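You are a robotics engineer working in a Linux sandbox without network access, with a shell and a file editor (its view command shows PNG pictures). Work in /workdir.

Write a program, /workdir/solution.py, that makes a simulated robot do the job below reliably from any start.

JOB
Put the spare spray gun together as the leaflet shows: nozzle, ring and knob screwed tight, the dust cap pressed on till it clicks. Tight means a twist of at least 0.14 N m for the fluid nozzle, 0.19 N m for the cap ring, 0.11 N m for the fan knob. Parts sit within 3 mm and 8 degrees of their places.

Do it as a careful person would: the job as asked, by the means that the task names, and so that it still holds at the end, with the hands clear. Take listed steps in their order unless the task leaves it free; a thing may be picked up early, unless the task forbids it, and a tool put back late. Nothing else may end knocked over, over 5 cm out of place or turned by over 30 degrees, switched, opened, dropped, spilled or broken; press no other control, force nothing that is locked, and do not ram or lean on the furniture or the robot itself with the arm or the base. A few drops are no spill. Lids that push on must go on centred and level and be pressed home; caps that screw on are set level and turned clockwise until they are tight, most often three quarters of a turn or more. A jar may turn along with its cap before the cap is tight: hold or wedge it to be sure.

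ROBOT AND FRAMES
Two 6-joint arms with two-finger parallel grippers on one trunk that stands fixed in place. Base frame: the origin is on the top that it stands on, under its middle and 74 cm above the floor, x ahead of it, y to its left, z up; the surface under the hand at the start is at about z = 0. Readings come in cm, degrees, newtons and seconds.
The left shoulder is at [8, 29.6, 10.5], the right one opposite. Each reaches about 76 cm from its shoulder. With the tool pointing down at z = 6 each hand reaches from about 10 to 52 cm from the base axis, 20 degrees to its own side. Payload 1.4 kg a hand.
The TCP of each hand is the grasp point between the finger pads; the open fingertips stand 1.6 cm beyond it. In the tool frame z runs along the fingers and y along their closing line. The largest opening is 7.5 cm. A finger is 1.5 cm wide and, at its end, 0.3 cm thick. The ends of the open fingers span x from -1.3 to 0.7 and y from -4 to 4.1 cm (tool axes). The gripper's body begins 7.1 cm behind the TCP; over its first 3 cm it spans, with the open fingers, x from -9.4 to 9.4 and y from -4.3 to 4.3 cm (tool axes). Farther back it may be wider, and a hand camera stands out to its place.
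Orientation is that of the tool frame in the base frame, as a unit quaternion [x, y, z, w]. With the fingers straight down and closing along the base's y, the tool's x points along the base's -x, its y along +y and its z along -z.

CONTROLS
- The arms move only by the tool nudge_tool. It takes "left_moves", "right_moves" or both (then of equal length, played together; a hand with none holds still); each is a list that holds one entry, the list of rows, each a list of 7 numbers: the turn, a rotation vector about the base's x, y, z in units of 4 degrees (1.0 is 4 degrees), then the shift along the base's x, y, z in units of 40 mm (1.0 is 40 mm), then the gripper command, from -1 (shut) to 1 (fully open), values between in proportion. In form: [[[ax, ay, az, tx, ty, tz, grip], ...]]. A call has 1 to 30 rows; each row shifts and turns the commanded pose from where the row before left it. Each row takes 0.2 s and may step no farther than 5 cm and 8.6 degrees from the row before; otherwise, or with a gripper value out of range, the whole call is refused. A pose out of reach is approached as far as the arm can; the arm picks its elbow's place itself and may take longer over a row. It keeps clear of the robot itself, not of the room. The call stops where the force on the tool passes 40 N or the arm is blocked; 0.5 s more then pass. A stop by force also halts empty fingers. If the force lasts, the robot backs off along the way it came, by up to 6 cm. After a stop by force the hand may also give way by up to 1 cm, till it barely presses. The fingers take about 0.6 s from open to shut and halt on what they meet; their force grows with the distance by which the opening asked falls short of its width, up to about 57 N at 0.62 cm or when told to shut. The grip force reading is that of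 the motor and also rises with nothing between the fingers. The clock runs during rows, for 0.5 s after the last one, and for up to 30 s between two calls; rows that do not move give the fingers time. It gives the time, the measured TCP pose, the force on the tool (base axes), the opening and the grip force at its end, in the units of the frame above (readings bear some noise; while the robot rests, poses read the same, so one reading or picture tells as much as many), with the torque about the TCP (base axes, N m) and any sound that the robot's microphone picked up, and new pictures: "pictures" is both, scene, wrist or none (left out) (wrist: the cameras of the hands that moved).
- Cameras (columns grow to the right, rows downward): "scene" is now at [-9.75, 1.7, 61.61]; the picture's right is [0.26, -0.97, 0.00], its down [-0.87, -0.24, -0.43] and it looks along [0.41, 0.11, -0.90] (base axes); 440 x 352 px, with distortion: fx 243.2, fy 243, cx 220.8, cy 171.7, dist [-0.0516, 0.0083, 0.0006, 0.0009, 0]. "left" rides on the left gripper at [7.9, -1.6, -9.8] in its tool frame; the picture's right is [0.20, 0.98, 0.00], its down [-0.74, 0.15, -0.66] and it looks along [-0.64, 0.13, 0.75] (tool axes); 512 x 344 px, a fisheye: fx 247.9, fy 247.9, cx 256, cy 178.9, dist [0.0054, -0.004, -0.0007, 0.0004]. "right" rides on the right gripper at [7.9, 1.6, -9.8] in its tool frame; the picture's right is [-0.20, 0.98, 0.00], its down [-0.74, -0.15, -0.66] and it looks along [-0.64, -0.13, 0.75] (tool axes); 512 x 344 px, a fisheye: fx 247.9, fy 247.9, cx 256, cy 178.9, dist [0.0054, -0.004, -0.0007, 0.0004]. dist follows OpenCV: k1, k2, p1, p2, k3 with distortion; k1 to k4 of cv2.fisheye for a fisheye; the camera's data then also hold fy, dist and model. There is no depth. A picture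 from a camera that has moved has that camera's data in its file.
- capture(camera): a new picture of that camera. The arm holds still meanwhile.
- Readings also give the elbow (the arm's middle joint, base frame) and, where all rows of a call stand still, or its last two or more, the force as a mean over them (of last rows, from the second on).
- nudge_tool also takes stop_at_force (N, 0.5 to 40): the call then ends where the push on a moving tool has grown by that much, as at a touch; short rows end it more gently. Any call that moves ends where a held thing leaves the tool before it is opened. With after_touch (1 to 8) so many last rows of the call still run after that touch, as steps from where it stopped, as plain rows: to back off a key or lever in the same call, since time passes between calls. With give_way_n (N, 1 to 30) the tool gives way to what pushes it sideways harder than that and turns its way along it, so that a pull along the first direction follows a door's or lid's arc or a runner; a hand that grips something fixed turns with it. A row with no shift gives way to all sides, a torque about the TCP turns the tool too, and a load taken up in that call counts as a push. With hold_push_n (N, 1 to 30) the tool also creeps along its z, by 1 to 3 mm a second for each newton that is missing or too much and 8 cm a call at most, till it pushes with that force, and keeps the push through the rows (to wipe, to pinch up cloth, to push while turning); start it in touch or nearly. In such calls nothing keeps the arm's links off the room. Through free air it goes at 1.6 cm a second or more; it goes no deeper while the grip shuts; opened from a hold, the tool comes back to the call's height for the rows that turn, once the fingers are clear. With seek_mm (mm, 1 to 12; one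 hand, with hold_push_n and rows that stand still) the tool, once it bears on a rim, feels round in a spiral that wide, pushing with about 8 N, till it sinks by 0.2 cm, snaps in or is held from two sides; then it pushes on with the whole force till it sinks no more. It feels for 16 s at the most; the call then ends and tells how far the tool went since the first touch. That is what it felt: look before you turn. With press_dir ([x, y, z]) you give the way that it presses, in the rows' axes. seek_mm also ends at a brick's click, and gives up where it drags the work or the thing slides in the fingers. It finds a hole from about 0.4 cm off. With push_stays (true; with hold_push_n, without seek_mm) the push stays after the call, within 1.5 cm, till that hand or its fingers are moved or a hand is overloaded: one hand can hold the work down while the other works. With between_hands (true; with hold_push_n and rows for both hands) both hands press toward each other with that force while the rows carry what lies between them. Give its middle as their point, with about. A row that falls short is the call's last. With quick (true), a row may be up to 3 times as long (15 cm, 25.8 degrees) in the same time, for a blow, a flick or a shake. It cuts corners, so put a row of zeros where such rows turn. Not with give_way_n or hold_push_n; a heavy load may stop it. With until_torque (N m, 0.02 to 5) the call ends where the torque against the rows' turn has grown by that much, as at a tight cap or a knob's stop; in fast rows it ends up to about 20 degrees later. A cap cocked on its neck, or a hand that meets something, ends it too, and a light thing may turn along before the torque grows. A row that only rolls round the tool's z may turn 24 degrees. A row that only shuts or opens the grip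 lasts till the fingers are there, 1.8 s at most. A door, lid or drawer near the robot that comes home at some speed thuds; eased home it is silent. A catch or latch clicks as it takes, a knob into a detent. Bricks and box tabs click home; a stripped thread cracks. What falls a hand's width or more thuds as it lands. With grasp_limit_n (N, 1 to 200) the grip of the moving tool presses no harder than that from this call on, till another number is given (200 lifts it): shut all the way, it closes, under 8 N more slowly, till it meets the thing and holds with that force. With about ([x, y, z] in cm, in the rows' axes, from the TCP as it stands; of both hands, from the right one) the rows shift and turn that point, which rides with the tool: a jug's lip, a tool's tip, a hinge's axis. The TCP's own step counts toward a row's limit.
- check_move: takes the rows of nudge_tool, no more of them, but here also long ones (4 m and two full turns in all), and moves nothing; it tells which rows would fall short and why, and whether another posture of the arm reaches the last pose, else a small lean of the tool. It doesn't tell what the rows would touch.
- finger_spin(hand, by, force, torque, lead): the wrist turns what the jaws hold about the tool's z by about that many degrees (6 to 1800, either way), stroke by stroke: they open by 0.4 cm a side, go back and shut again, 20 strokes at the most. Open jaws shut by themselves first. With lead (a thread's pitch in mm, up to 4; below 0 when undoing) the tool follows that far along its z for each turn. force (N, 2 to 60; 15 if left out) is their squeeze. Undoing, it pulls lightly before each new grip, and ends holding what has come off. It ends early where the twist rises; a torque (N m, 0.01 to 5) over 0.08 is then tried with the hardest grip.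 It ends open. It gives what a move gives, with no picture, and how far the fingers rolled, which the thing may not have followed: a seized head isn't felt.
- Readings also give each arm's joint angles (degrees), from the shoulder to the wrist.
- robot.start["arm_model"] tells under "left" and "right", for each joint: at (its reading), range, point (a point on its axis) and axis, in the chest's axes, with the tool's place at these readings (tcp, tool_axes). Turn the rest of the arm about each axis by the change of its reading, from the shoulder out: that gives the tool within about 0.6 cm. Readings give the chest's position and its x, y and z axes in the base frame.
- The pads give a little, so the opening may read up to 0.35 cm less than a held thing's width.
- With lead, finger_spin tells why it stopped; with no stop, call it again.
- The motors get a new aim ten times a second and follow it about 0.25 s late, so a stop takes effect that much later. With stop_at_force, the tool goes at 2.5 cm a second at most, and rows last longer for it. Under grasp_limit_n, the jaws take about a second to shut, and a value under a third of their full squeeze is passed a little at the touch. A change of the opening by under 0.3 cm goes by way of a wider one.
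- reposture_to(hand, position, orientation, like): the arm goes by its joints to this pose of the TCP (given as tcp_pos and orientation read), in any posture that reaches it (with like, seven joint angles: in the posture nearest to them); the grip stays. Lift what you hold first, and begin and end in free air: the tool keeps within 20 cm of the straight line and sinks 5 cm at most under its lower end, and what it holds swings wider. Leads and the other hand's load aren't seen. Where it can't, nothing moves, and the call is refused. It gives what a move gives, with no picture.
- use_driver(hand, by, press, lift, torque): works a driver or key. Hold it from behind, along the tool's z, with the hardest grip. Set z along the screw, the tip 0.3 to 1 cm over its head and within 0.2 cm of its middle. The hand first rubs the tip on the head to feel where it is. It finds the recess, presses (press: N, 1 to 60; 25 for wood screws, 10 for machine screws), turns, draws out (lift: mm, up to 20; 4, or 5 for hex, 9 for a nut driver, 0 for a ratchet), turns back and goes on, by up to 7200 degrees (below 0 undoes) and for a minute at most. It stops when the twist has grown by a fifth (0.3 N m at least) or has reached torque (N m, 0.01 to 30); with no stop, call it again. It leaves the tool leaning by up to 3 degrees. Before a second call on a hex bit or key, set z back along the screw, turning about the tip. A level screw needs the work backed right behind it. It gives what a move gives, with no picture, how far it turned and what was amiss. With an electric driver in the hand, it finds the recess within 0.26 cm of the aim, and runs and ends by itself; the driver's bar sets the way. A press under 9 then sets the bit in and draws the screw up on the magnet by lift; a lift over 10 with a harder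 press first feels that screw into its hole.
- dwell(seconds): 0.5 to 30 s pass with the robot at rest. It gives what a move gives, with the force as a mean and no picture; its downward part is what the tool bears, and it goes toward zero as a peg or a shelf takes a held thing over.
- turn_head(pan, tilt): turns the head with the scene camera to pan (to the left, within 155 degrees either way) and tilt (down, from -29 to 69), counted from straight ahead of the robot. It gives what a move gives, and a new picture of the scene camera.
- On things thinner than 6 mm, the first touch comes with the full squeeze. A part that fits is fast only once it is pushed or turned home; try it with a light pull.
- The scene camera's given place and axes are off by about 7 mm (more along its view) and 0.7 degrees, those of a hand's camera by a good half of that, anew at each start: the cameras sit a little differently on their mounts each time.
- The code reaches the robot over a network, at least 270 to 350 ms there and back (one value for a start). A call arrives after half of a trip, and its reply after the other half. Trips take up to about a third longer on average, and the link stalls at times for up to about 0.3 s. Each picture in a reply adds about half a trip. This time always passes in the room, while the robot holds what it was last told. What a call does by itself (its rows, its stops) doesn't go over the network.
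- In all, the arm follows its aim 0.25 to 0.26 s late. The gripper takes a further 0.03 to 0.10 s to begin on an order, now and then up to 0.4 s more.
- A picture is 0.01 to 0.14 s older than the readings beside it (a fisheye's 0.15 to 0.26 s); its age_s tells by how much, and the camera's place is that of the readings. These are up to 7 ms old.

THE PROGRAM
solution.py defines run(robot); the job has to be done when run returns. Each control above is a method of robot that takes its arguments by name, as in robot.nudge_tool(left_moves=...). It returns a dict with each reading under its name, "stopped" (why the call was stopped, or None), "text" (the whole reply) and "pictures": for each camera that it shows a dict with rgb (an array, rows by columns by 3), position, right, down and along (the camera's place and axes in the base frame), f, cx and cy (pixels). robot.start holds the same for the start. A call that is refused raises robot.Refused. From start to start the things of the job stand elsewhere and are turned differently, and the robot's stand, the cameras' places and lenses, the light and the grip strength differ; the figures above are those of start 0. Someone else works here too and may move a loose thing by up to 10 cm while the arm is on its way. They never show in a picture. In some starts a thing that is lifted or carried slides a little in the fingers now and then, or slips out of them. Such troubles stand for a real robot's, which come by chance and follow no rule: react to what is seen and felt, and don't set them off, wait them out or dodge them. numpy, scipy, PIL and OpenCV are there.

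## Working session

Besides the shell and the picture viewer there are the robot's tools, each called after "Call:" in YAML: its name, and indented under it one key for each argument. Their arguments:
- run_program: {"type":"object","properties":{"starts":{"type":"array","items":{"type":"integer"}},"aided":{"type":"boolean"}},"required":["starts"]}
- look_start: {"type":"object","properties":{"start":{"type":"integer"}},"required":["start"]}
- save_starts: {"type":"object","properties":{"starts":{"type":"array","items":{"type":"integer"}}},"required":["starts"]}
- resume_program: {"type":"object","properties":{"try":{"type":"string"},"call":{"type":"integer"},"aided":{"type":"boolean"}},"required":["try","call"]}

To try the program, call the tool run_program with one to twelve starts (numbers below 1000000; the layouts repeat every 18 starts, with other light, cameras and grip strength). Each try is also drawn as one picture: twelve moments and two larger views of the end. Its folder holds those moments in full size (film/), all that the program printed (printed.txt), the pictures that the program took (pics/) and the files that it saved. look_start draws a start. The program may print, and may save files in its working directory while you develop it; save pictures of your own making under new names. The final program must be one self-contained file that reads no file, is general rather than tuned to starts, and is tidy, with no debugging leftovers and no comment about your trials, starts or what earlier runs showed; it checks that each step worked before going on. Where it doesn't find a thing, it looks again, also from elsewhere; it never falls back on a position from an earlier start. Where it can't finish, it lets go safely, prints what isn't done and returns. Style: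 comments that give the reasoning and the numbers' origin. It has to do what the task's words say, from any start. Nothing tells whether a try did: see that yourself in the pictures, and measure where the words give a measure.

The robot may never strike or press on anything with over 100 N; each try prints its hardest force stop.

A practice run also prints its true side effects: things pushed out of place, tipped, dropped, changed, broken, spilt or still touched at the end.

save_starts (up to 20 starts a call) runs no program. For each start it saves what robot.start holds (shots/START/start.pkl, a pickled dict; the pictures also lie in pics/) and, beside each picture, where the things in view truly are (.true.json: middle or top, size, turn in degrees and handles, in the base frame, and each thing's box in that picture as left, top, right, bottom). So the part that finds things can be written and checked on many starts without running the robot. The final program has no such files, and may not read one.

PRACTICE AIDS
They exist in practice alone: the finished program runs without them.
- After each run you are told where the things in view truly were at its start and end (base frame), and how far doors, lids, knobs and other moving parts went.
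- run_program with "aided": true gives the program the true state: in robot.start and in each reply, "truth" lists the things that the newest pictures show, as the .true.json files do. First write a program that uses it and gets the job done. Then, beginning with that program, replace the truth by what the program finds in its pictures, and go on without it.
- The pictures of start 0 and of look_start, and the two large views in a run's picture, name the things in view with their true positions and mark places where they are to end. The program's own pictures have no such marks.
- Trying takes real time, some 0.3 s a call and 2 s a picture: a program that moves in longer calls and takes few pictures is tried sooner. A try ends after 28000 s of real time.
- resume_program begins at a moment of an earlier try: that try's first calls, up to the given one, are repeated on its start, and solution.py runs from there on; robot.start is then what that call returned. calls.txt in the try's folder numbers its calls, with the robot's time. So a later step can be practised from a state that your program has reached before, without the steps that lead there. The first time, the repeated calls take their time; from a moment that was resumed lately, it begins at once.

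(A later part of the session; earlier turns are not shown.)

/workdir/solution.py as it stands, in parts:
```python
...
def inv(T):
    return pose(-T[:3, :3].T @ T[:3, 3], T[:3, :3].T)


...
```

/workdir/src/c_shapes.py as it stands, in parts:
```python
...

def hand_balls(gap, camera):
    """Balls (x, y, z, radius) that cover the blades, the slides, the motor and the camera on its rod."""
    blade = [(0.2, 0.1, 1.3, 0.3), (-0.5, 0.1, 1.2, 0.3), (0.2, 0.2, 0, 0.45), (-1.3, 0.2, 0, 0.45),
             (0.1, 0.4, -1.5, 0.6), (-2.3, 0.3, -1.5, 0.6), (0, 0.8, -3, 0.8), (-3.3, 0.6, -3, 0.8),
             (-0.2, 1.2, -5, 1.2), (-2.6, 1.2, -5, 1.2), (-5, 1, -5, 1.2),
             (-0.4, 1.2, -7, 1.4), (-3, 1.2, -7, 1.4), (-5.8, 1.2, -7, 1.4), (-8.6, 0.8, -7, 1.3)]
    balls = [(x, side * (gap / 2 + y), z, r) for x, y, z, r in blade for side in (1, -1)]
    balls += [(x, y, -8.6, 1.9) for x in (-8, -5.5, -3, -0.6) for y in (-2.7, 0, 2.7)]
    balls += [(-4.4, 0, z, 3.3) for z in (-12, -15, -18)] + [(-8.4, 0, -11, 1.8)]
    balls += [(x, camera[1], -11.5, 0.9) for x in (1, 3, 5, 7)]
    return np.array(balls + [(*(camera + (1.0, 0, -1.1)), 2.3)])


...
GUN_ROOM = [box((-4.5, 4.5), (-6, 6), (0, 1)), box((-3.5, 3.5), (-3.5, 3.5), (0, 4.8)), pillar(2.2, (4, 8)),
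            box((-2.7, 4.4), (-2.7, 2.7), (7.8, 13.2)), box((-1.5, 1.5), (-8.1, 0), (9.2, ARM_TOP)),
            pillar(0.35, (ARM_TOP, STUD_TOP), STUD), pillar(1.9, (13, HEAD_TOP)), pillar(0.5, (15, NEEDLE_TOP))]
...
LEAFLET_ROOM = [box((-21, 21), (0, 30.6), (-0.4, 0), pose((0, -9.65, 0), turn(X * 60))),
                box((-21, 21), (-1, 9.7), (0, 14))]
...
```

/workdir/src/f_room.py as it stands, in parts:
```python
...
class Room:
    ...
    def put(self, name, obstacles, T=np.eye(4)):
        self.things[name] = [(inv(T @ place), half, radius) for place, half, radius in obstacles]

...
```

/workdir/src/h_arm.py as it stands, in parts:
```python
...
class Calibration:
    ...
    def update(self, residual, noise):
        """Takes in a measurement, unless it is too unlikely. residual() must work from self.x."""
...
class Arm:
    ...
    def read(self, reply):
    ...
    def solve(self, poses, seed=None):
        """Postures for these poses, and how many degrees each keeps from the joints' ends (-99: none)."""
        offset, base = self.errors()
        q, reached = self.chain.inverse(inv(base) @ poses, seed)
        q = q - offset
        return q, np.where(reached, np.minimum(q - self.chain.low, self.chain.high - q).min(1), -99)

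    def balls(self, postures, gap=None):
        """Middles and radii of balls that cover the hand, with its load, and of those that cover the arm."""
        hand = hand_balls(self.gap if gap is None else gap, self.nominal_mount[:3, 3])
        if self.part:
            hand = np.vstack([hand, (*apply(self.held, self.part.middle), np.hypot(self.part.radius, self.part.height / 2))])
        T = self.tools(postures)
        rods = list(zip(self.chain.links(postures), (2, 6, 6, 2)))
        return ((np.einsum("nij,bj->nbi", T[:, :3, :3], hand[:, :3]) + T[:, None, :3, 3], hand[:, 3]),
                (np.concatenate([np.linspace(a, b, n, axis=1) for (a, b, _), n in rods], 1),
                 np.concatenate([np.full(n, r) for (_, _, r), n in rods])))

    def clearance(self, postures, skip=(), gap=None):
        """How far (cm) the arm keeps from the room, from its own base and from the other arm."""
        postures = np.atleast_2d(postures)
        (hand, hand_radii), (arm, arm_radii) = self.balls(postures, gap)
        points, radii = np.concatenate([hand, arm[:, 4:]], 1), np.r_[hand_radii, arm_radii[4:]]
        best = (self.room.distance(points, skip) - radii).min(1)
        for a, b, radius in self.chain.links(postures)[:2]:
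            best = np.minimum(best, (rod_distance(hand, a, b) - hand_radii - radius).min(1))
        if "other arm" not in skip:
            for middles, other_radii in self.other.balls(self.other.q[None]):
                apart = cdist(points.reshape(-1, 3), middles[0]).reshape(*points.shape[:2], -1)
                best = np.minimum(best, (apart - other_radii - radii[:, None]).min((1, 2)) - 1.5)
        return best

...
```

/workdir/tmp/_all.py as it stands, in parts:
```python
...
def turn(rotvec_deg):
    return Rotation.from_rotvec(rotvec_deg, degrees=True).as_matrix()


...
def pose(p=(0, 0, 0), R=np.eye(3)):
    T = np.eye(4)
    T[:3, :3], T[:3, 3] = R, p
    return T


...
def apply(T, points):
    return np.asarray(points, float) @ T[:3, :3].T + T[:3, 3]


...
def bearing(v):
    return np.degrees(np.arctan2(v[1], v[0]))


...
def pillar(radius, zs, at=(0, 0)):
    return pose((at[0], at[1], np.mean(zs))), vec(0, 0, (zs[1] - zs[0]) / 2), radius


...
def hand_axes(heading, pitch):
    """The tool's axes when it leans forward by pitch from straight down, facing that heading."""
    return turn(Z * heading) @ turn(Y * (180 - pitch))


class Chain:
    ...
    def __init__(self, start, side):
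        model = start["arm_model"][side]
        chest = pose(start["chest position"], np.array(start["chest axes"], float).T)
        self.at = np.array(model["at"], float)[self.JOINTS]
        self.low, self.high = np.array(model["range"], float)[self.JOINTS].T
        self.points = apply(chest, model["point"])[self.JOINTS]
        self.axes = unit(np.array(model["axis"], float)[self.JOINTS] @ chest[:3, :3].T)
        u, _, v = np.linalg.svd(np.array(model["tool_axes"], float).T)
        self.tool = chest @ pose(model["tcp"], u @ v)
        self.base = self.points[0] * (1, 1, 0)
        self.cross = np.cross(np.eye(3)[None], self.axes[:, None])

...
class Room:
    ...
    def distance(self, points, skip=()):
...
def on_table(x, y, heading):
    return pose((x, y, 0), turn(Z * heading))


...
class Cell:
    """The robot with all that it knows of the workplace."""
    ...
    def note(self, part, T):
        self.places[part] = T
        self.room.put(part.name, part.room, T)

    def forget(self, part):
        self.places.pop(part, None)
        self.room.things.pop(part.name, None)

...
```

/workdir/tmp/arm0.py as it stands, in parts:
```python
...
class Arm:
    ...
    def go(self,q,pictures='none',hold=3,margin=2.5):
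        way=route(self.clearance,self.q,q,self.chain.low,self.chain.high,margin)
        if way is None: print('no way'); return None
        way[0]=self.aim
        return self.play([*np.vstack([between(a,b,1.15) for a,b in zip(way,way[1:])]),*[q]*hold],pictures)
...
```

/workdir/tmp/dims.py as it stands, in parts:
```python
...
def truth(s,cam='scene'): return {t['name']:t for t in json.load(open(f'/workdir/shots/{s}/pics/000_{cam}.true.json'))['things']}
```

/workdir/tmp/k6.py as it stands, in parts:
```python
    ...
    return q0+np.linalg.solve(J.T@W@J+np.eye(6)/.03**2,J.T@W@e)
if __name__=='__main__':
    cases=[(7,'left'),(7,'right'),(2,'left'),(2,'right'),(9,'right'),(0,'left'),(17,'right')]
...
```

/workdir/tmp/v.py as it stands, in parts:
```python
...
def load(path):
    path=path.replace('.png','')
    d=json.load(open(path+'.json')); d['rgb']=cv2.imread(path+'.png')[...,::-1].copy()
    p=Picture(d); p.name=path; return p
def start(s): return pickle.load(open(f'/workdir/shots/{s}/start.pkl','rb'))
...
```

View /workdir/tmp/a.png

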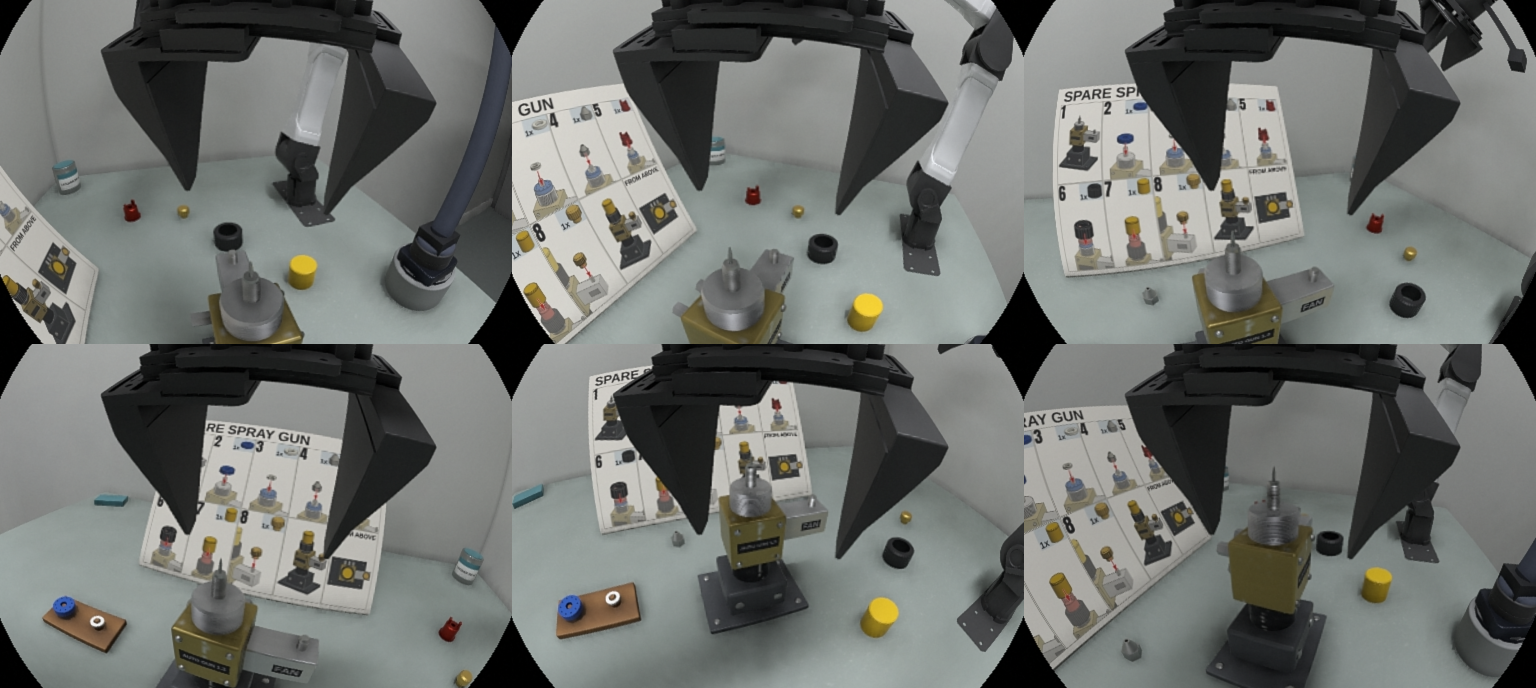

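```bash
cd /workdir; python - <<'E'
import re
s=open('src/h_arm.py').read()
s=s.replace('''    def clearance(self, postures, skip=(), gap=None):
        """How far (cm) the arm keeps from the room, from its own base and from the other arm."""
        postures = np.atleast_2d(postures)
        (hand, hand_radii), (arm, arm_radii) = self.balls(postures, gap)
        points, radii = np.concatenate([hand, arm[:, 4:]], 1), np.r_[hand_radii, arm_radii[4:]]
        best = (self.room.distance(points, skip) - radii).min(1)
''','''    def clearance(self, postures, skip=(), gap=None, touching=()):
        """How far (cm) the arm keeps from the room, from its own base and from the other arm.

        The things in skip do not count; those in touching count for all but the fingertips and the load."""
        postures = np.atleast_2d(postures)
        (hand, hand_radii), (arm, arm_radii) = self.balls(postures, gap)
        points, radii = np.concatenate([hand, arm[:, 4:]], 1), np.r_[hand_radii, arm_radii[4:]]
        n = TIP_BALLS + bool(self.part)
        best = np.minimum((self.room.distance(points[:, :n], (*skip, *touching)) - radii[:n]).min(1),
                          (self.room.distance(points[:, n:], skip) - radii[n:]).min(1))
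''')
s=s.replace('''            hand = np.vstack([hand, (*apply(self.held, self.part.middle), np.hypot(self.part.radius, self.part.height / 2))])''',
'''            load = *apply(self.held, self.part.middle), np.hypot(self.part.radius, self.part.height / 2)
            hand = np.vstack([load, hand])''')
open('src/h_arm.py','w').write(s)
s=open('src/c_shapes.py').read()
s=s.replace('''def hand_balls(gap, camera):
    """Balls (x, y, z, radius) that cover the blades, the slides, the motor and the camera on its rod."""''','''TIP_BALLS = 12


def hand_balls(gap, camera):
    """Balls (x, y, z, radius) that cover the blades, tips first, the slides, the motor and the camera on its rod."""''')
open('src/c_shapes.py','w').write(s)
E
cat > src/j_plan.py <<'E'


# ---------------------------------------------------------------- choosing grips

# The wrist cannot point straight down as high up as the gun's top, so the hand leans forward by a pitch.
# It closes on a part's sides, and keeps that pitch, and so the part upright, until it lets go.
PITCHES = np.arange(10, 46, 5)
SWINGS = np.arange(-90, 91, 5)      # headings, counted from the way the arm reaches out
SLACK = 1.6                         # how much wider than a part the fingers open


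def grip_on(part, spot, heading, pitch):
    """The tool's pose for a part whose underside is at the spot: its axis runs up the middle of the blades."""
    R = hand_axes(0, pitch)
    drop = -min(R[2] @ corner for corner in ((0.4, 0, 1.6), (0.7, 0, 1.3)))
    ahead = R[0] @ (0.009 * pitch - 0.08, 0, 1.3)
    return pose(spot, turn(Z * heading)) @ pose((-ahead, 0, max(part.tip, 0.05 - spot[2]) + drop), R)


class Grips:
    """How well (over 0: feasible, up to 1) an arm can move a part up and down at a spot, by pitch and heading."""

    def __init__(self, arm, part, spot, rise, touching):
        self.headings = bearing(spot - arm.chain.base) + SWINGS
        turns = np.array([pose(spot, turn(Z * heading)) for heading in self.headings])
        grips = np.array([inv(pose(spot)) @ grip_on(part, spot, 0, pitch) for pitch in PITCHES])
        poses = (turns @ grips[:, None]).reshape(-1, 4, 4)
        self.ease = np.ones(len(poses))
        for lift in (0, rise):
            good = np.flatnonzero(self.ease > 0)
            if len(good):
                postures, room = arm.solve(pose(lift * Z) @ poses[good])
                clear = arm.clearance(postures, (part.name, "other arm"), part.width + SLACK, touching)
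                self.ease[good] = np.minimum(self.ease[good], np.minimum((room - 1.5) / 6, (clear - 0.3) / 2))
        # Among equals, the hand that faces the way the arm reaches out leaves most room for corrections.
        self.ease = np.maximum(self.ease, 0).reshape(len(PITCHES), -1) * (1 - 0.3 * (SWINGS / 90) ** 2)

    def stroke(self, row):
        """The widest range of headings at this pitch: (from, to), clockwise from above."""
        edges = np.flatnonzero(np.diff(np.r_[0, self.ease[row] > 0.05, 0])).reshape(-1, 2)
        if not len(edges):
            return 0.0, 0.0
        first, end = max(edges, key=np.diff)
        return self.headings[end - 1], self.headings[first]
E
cat > tmp/p1.py <<'E'
from dims import *
import time
GUNS={0:(29.9,18.2,0),1:(31.7,8.7,0),2:(31.2,2.6,0),3:(30.4,-15,45),4:(30.9,3.8,0),5:(31.3,19.7,0),6:(30.9,19,0),7:(26.5,4,0),8:(26.2,4,0),9:(26.4,4.1,0),10:(29.8,-14.1,45),11:(26,4.4,0),12:(29.9,15.4,0),13:(31.6,9,0),14:(25.1,13.8,0),15:(26.9,3.5,0),16:(30.1,18.2,0),17:(37.5,-22.2,45)}
class Rb: pass
def cell_for(s):
    r=Rb(); r.start=start(s); c=Cell(r); c.calibration.x[:3]=GUNS[s]; c.room.put('gun',GUN_ROOM,c.gun)
    T={}
    for cam in ('scene','left','right'): T.update(truth(s,cam))
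    L=T['leaflet']; c.room.put('leaflet',LEAFLET_ROOM,on_table(*L['centre'][:2],L['yaw']))
    for p in PARTS:
        if p.name in T: t=T[p.name]; c.note(p,pose((*t['centre'][:2],t['foot_top_z'][0]),turn(Z*t['yaw'])))
    return c
if __name__=='__main__':
  for s in map(int,sys.argv[1:]):
    c=cell_for(s); print('start',s,GUNS[s]); t0=time.time()
    for p in PARTS:
        out=[]
        for arm in c.arms:
            g=Grips(arm,p,apply(c.gun,p.seat),p.clear-p.seat[2]+0.8,('gun','stack') if p is not KNOB else ('gun',))
            gs=' '.join(f'{np.subtract(*g.stroke(i)):3.0f}' for i in range(len(PITCHES)))
            if p in c.places:
                k=Grips(arm,p,c.places[p][:3,3],5,('table',))
                ks=' '.join(f'{np.subtract(*k.stroke(i)):3.0f}' for i in range(len(PITCHES)))
            else: ks='?'
            out.append(f'{arm.side[0]} gun[{gs}] pick[{ks}]')
        print(f'{p.name:13}',' | '.join(out).replace('  0','  .'))
        c.forget(p)
        if p is DUST_CAP: c.room.put('stack',[pillar(2.4,(13,17.2)),pillar(1.85,(17,20.6))],c.gun)
    print(time.time()-t0)
E
python tmp/p1.py 0 1 2 3 5 7 12 13 14 17
```

```text
start 0 (29.9, 18.2, 0)
air baffle    l gun[ 50 100 120 120 130 130 130 130] pick[180 180 180 180 180 180 180 170] | r gun[  .   .   .   .   .   .  50  80] pick[  .   .   .   .   .   .   .   .]
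nozzle seal   l gun[ 60 100 120 120 130 130 130 130] pick[180 180 180 145 145  75  70  65] | r gun[  .   .   .   .   .   .  60  80] pick[  .   .   .   .   .   .   .   .]
fluid nozzle  l gun[ 30  90 110 120 120 130 130 130] pick[  .   .   .   .   .   .   .   5] | r gun[  .   .   .   .   .   .  50  80] pick[  .   .   .   .   .   .   .   5]
air cap       l gun[  .  60  90 110 110 120 120 120] pick[ 65  60  60  60  60  55  50  45] | r gun[  .   .   .   .   .   .  40  70] pick[180 180 180 170 165 145  85  55]
cap ring      l gun[  .  30  80 100 110 110 120 120] pick[  .   .   .   .  60  90 100 110] | r gun[  .   .   .   .   .   .  10  60] pick[180 180 180 180 180 180 180 180]
dust cap      l gun[  .   .  70  90 100 110 110 110] pick[ 90  95  95  95  70  60  60  60] | r gun[  .   .   .   .   .   .   .  60] pick[ 90  95  95 165 165 150 145 150]
fan knob      l gun[ 95  75  50  25  45  50  45  50] pick[ 90  85  50  60  70  95  95  95] | r gun[  .   .   5  55 110 120 130 130] pick[ 30  30  30  40  55 180 180 180]
1.1671671867370605
start 1 (31.7, 8.7, 0)
air baffle    l gun[  .  80 110 120 130 130 130 130] pick[180 180 180 180 180  90  85  75] | r gun[  .   .   .  40  80 100 110 120] pick[  .   .   .   .   .   .   .  30]
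nozzle seal   l gun[  .  90 110 120 130 130 130 130] pick[165 155 155 155 155 155 155  80] | r gun[  .   .   .  40  80 100 110 120] pick[  .   .   .   .   .   .  30  40]
fluid nozzle  l gun[  .  80 110 120 130 130 130 130] pick[ 60  60  60  60  60  55  50  30] | r gun[  .   .   .  30  80 100 110 120] pick[  .   .   .   .   .   .   .  50]
air cap       l gun[  .  40  90 110 120 120 130 130] pick[  .   .   .   .  40  80 100 110] | r gun[  .   .   .   .  60  90 100 110] pick[180 180 180  90  85  80  80  70]
cap ring      l gun[  .   .  70 100 110 120 120 120] pick[ 15   .   .   .   .   .  10  15] | r gun[  .   .   .   .  50  80 100 110] pick[  .   .   .   .   .   .  40  50]
dust cap      l gun[  .   .  60  90 100 110 120 120] pick[180 120 110 105 105 105  95  90] | r gun[  .   .   .   .  40  80  90 110] pick[ 80  75  70  70  70  70  55  50]
fan knob      l gun[ 70  65  50  25  30  35  35  40] pick[180 135 135 130 130 125 125 120] | r gun[  .  25  45  70 125 125 135 135] pick[  .   .   .   .   .   .   .   .]
1.1604118347167969
start 2 (31.2, 2.6, 0)
air baffle    l gun[  .  40  90 110 120 130 130 130] pick[180 180 180  85  85  80  65  60] | r gun[  .   .  60  90 110 120 130 130] pick[  .   .   .  40  70  75  50  45]
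nozzle seal   l gun[  .  50 100 110 120 130 130 130] pick[180 180 180 180 180 180 180 155] | r gun[  .   .  60 100 110 120 130 130] pick[  .  80  90  95 100 100 100  60]
fluid nozzle  l gun[  .  30  90 110 120 130 130 130] pick[  .   .   .   .   .   .   5  20] | r gun[  .   .  50  90 110 120 120 130] pick[  .   .   .   .   .   .   5  25]
air cap       l gun[  .   .  70 100 110 120 120 130] pick[ 90 100 180 180 180 175 145 140] | r gun[  .   .   .  80 100 110 120 120] pick[100 100 150 145 145 145  85  75]
cap ring      l gun[  .   .  50  90 100 110 120 120] pick[  .   .   .  35  55  60  65  65] | r gun[  .   .   .  60  90 100 110 120] pick[150 150 155 155 155 155 160 160]
dust cap      l gun[  .   .  30  80 100 110 120 120] pick[  .   .   .   .   .   .   .   .] | r gun[  .   .   .  50  80 100 110 120] pick[180 180 180 180 180 180 180 180]
fan knob      l gun[  .  50  50  20  20  20  25  25] pick[ 90  90  95 125 125 125 120 120] | r gun[ 10  25  45  70 125 125 130 130] pick[  .   .   .  15  25  15  20  25]
1.0419301986694336
start 3 (30.4, -15, 45)
air baffle    l gun[  .   .   .   .   .  60  80 100] pick[125 125 125 125 125 125 120 120] | r gun[ 40 100 120 120 130 130 130 130] pick[145 145 145 145 145 145 135 130]
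nozzle seal   l gun[  .   .   .   .   .  60  90 100] pick[180 180 180 180 180 180 115  85] | r gun[ 50 100 120 130 130 130 130 130] pick[155 155 150 150 150 150 115 110]
fluid nozzle  l gun[  .   .   .   .   .  50  80 100] pick[155 155 160 160 160 140 135 130] | r gun[ 10  90 110 120 130 130 130 130] pick[115 115 115 115 115 105 105 105]
air cap       l gun[  .   .   .   .   .  30  70  90] pick[  .   .   .   .   .  10  20  40] | r gun[  .  60 100 110 120 120 120 120] pick[ 15   .   .   .   .   .   .  15]
cap ring      l gun[  .   .   .   .   .   .  60  90] pick[  .   .   .   .   .   .   .  40] | r gun[  .  20  80 100 110 120 120 120] pick[ 70  70  65  60  60  55  50  50]
dust cap      l gun[  .   .   .   .   .   .  60  80] pick[  .   .   .   .   .   .   .   .] | r gun[  .   .  70  90 100 110 120 120] pick[100 100 130 130 130 130 125 125]
fan knob      l gun[  .   .   .   .   .   .   .   .] pick[  .   .   .   .   .   .   .   .] | r gun[ 85  60  45  25  60  60  55  60] pick[ 60  10  10  20  25  60  60  65]
1.0756077766418457
start 5 (31.3, 19.7, 0)
air baffle    l gun[ 50 100 120 120 130 130 130 130] pick[ 75  70  70  70  65  65  60  55] | r gun[  .   .   .   .   .   .  10  60] pick[  .   .   .   .   .   .   .   .]
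nozzle seal   l gun[ 60 100 120 130 130 130 130 130] pick[ 75  70  65  50  55  50  45  45] | r gun[  .   .   .   .   .   .  10  60] pick[  .   .   .   .   .   .   .   .]
fluid nozzle  l gun[ 30  90 110 120 130 130 130 130] pick[ 85 125 125 125 130 130 130 125] | r gun[  .   .   .   .   .   .   .  60] pick[  .   .   .   .   .   .   .   .]
air cap       l gun[  .  60 100 110 120 120 120 120] pick[100 155 155 150 150 150 145 135] | r gun[  .   .   .   .   .   .   .  50] pick[105 180 180 180 180 180 180 170]
cap ring      l gun[  .  30  80 100 110 110 120 120] pick[ 15   .   .   .   .   .   .  20] | r gun[  .   .   .   .   .   .   .  40] pick[  .   .   .  15  30  50  85 110]
dust cap      l gun[  .   .  70  90 100 110 110 110] pick[  .   .   .   .   .  60  85  75] | r gun[  .   .   .   .   .   .   .  30] pick[  .   .   .   .  60  90 100 110]
fan knob      l gun[ 90  70  50  25  50  50  50  50] pick[ 70  65  65  65  65  65  60  50] | r gun[  .   .   .  30  90 110 120 120] pick[  . 130 140 145 145 140 135 135]
1.0668725967407227
start 7 (26.5, 4, 0)
air baffle    l gun[  .  80 110 120 130 130 130 130] pick[ 95  80  75  75  75  70  65  60] | r gun[  .   .  80 100 120 120 130 130] pick[  .   .   .   .   .   .  60  80]
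nozzle seal   l gun[  .  90 110 120 130 130 130 130] pick[180 180 175 170  80  70  65  65] | r gun[  .   .  80 100 120 120 130 130] pick[  .   .   .  20  45  55  55  60]
fluid nozzle  l gun[  .  80 110 120 130 130 130 130] pick[115 120 120 120 120 115 115 100] | r gun[  .   .  70 100 110 120 130 130] pick[  .   .  10  30  35  40  45  35]
air cap       l gun[  .  40  90 110 120 120 130 130] pick[  .   .   .   .   .   .   .   .] | r gun[  .   .  40  90 100 110 120 130] pick[180 180 180 180 180 180 180 180]
cap ring      l gun[  .   .  70 100 110 120 120 120] pick[  .   .  60  80  80  85  40  40] | r gun[  .   .   .  70 100 110 120 120] pick[ 90  80  75  75  75  70  50  45]
dust cap      l gun[  .   .  60  90 100 110 120 120] pick[140 140 135 135  70  70  55  50] | r gun[  .   .   .  60  90 100 110 120] pick[180 180 180 170 165  75  70  65]
fan knob      l gun[ 75  75  50  20  20  20  25  25] pick[  .   .   .   .   .   .   .  30] | r gun[ 15  25  45  75 135 140 135 140] pick[180 180 180 180 180 180 180 170]
0.9965755939483643
start 12 (29.9, 15.4, 0)
air baffle    l gun[ 40 100 120 120 130 130 130 130] pick[180 180 180 155 145 140 135 130] | r gun[  .   .   .   .   .  50  80 100] pick[  .   .   .   .   .   .   .   .]
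nozzle seal   l gun[ 50 100 120 130 130 130 130 130] pick[120 120 120 120 120 120 120 120] | r gun[  .   .   .   .   .  60  80 100] pick[  .   .   .   .   .   .   .   .]
fluid nozzle  l gun[ 20  90 110 120 130 130 130 130] pick[  .   .   .   .   .   5   5  20] | r gun[  .   .   .   .   .  50  80 100] pick[  .   .   .   .   .  30  40  60]
air cap       l gun[  .  60 100 110 120 120 120 120] pick[180 180 180 180 110  90  85  75] | r gun[  .   .   .   .   .  30  70  90] pick[ 65  60  60  60  60  55  50  45]
cap ring      l gun[  .  30  80 100 110 110 120 120] pick[ 95 100 115 115 115 110  45  40] | r gun[  .   .   .   .   .   .  60  80] pick[ 90 105 160 160 140 135 130 125]
dust cap      l gun[  .   .  70  90 100 110 110 120] pick[170 170  85  80  80  75  55  55] | r gun[  .   .   .   .   .   .  50  80] pick[170 170 170 170 170 170 100  90]
fan knob      l gun[ 95  75  50  25  45  45  40  45] pick[105 105 105 105  70  65  60  65] | r gun[  .   .  30  60 120 130 130 140] pick[ 80  80  85  90 170 160 160 160]
1.0032789707183838
start 13 (31.6, 9, 0)
air baffle    l gun[  .  80 110 120 130 130 130 130] pick[ 60  60  60  60  60  45  30  15] | r gun[  .   .   .  30  80 100 110 120] pick[  .   .   .  70 100 110 105 110]
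nozzle seal   l gun[  .  90 110 120 130 130 130 130] pick[?] | r gun[  .   .   .  40  80 100 110 120] pick[?]
fluid nozzle  l gun[  .  80 110 120 130 130 130 130] pick[180 180 180 180 180 170 160 140] | r gun[  .   .   .  20  80 100 110 120] pick[  .   .   .   .   .   .   .   .]
air cap       l gun[  .  40  90 110 120 120 130 130] pick[ 55  60  70  70 125 125 120 120] | r gun[  .   .   .   .  60  90 100 110] pick[  .   .   .   .   .   .   5   5]
cap ring      l gun[  .   .  70 100 110 120 120 120] pick[135 130 130 130 130 110 100 100] | r gun[  .   .   .   .  50  80 100 110] pick[145 140 140 140 140 135 130 130]
dust cap      l gun[  .   .  60  90 100 110 120 120] pick[  .   .   .   .   .   .  20  60] | r gun[  .   .   .   .  30  70  90 110] pick[ 65  60  60  60  60  55  50  45]
fan knob      l gun[ 75  65  50  25  30  35  35  40] pick[ 65  75 110 160 150 130 125 125] | r gun[  .  25  45  70 125 125 135 135] pick[ 80  85  95 170 165 165 155 150]
1.000058889389038
start 14 (25.1, 13.8, 0)
air baffle    l gun[ 50 100 110 120 120 120 120 120] pick[ 70  65  65  65  65  65  55  45] | r gun[  .   .   .   .  70  90 110 120] pick[  .   .   .   .   .   .   .   .]
nozzle seal   l gun[ 60 100 120 120 120 130 130 120] pick[?] | r gun[  .   .   .   .  70  90 110 120] pick[?]
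fluid nozzle  l gun[ 30  90 110 120 120 120 120 120] pick[  .   .   .   .   .   .   5  15] | r gun[  .   .   .   .  60  90 100 110] pick[  .   .   .   .   .  20  20  35]
air cap       l gun[  .  60  90 110 110 120 120 120] pick[  .   .   .   .   .   .  60  80] | r gun[  .   .   .   .  45  80 100 110] pick[180 180 180 180 180 180 180 170]
cap ring      l gun[  .  20  80  90 100 110 110 110] pick[180  90  85  80  80  70  55  55] | r gun[  .   .   .   .  20  70  90 100] pick[180 155 155 150 150 145 140 135]
dust cap      l gun[  .   .  60  90 100 100 110 110] pick[ 10   5   .   .   5   .   .   5] | r gun[  .   .   .   .   .  60  90 100] pick[  5   5   5   5  15  30  70  70]
fan knob      l gun[110  80  50  25  35  35  35  35] pick[140 135 135  75  70  65  65  60] | r gun[  .  25  45  75 135 140 140 145] pick[  .   .   .   .   .   .   .   .]
0.9557065963745117
start 17 (37.5, -22.2, 45)
air baffle    l gun[  .   .   .   .   .   .   .   .] pick[180 130 120 120 120 115 110 105] | r gun[  .  90 110 120 130 130 130 130] pick[180 165 160 160 160 155 150 145]
nozzle seal   l gun[  .   .   .   .   .   .   .   .] pick[180 180 180 180 180 170 110 105] | r gun[  .  90 110 120 130 130 130 130] pick[ 90  80  75  75  70  70  60  55]
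fluid nozzle  l gun[  .   .   .   .   .   .   .   .] pick[  .   .   .   .   .   .  60  80] | r gun[  .  80 110 120 130 130 130 130] pick[ 80  80  85  85  85  85  75  60]
air cap       l gun[  .   .   .   .   .   .   .   .] pick[?] | r gun[  .  50  90 110 120 120 130 130] pick[?]
cap ring      l gun[  .   .   .   .   .   .   .   .] pick[  .   .   .   .   .   .   .   .] | r gun[  .   .  80 100 110 120 120 120] pick[ 10   5   5   .  10  30  65  70]
dust cap      l gun[  .   .   .   .   .   .   .   .] pick[  .   .   .   .   .   .   .   .] | r gun[  .   .  60  90 110 110 120 120] pick[ 90  90  90  90  95  90  90  70]
fan knob      l gun[  .   .   .   .   .   .   .   .] pick[  .   .   .   .   .   .   .   .] | r gun[ 75  65  50  25  40  40  45  45] pick[ 45  50  65 150 135 130 130 130]
0.929964542388916
```

```bash
cd /workdir; python - <<'E'
s=open('src/j_plan.py').read()
s=s.replace("PITCHES = np.arange(10, 46, 5)","PITCHES = np.arange(-20, 51, 5)").replace("SWINGS = np.arange(-90, 91, 5) ","SWINGS = np.arange(-140, 141, 5)")
s=s.replace("((0.4, 0, 1.6), (0.7, 0, 1.3))","((0.4, 0, 1.6), (0.7, 0, 1.3), (-0.62, 0, 1.6))").replace("(SWINGS / 90)","(SWINGS / 140)")
open('src/j_plan.py','w').write(s)
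E
cat > tmp/p2.py <<'E'
from p1 import *
print(start(0)['arm_model']['left']['range'])
print('pitches',PITCHES)
for s in range(18):
    c=cell_for(s)
    for p in PARTS:
        if p in c.places:
            E=[Grips(arm,p,c.places[p][:3,3],4,('table',)).ease for arm in c.arms]
            cnt=[(e>0.1).sum(1) for e in E]
            if max(k[(PITCHES>=15)&(PITCHES<=35)].max() for k in cnt)<9:
                print(s,f'{p.name:13}',c.places[p][:2,3]-GUNS[s][:2],'L',' '.join(f'{x:2d}' for x in cnt[0]).replace(' 0',' .'),'R',' '.join(f'{x:2d}' for x in cnt[1]).replace(' 0',' .'),'best',[e.max().round(2) for e in E])
        c.forget(p)
E
time python tmp/p2.py
```

```text
[[-148.0, 173.0], [-88.0, 118.0], [0.0, 0.0], [2.0, 175.0], [-88.0, 88.0], [2.0, 178.0], [-118.0, 118.0]]
pitches [-20 -15 -10  -5   0   5  10  15  20  25  30  35  40  45  50]
0 fluid nozzle  [ 9.1 -1.2] L 15 13 14  9  4  .  .  .  .  .  .  .  .  2  . R  .  .  .  .  .  .  .  .  .  .  .  .  .  2  . best [np.float64(0.92), np.float64(0.18)]
1 cap ring      [10.1 -4.5] L  6  7  8 10 11  6  5  2  .  .  .  .  1  3  . R  5  5  4  4  2  .  .  .  .  .  .  2  7 12  . best [np.float64(0.86), np.float64(0.81)]
2 fluid nozzle  [ 9.1 -1.3] L  8  9  9  7  4  1  .  .  .  .  .  .  .  4  . R  8  6  6  6  5  2  .  .  .  .  .  .  .  5  . best [np.float64(0.88), np.float64(0.82)]
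3 air cap       [2.3 9.6] L  .  .  3  5  6  4  .  .  .  .  1  1  5  8  . R 14 12 20 17 13  9  3  .  .  .  .  .  .  3  . best [np.float64(0.59), np.float64(0.99)]
10 fluid nozzle  [  5.2 -11.3] L  .  .  .  .  .  .  .  .  .  .  .  .  .  .  . R 22 18 10  9  6  4  1  1  .  .  4  7 14 20  . best [np.float64(0.0), np.float64(0.99)]
10 cap ring      [7.9 7.1] L  .  .  1  1  .  .  1  .  .  .  .  .  7  8  . R  9 12 15 17 15 12  6  5  1  .  .  .  2  2  . best [np.float64(0.52), np.float64(0.8)]
12 fluid nozzle  [ -3.9 -11.1] L 11 17 10  7  5  1  .  .  .  .  .  3  3  5  . R 18 16 10  7  2  .  .  .  .  .  .  7 11 20  . best [np.float64(0.84), np.float64(0.83)]
14 fluid nozzle  [ -3.5 -10.9] L 11 16 11 10  5  .  .  .  .  .  .  .  1  4  . R 15 13 11  5  2  .  .  .  .  .  .  4  7 13  . best [np.float64(0.99), np.float64(0.79)]
real	0m24.068s
user	0m23.537s
sys	0m0.675s
```

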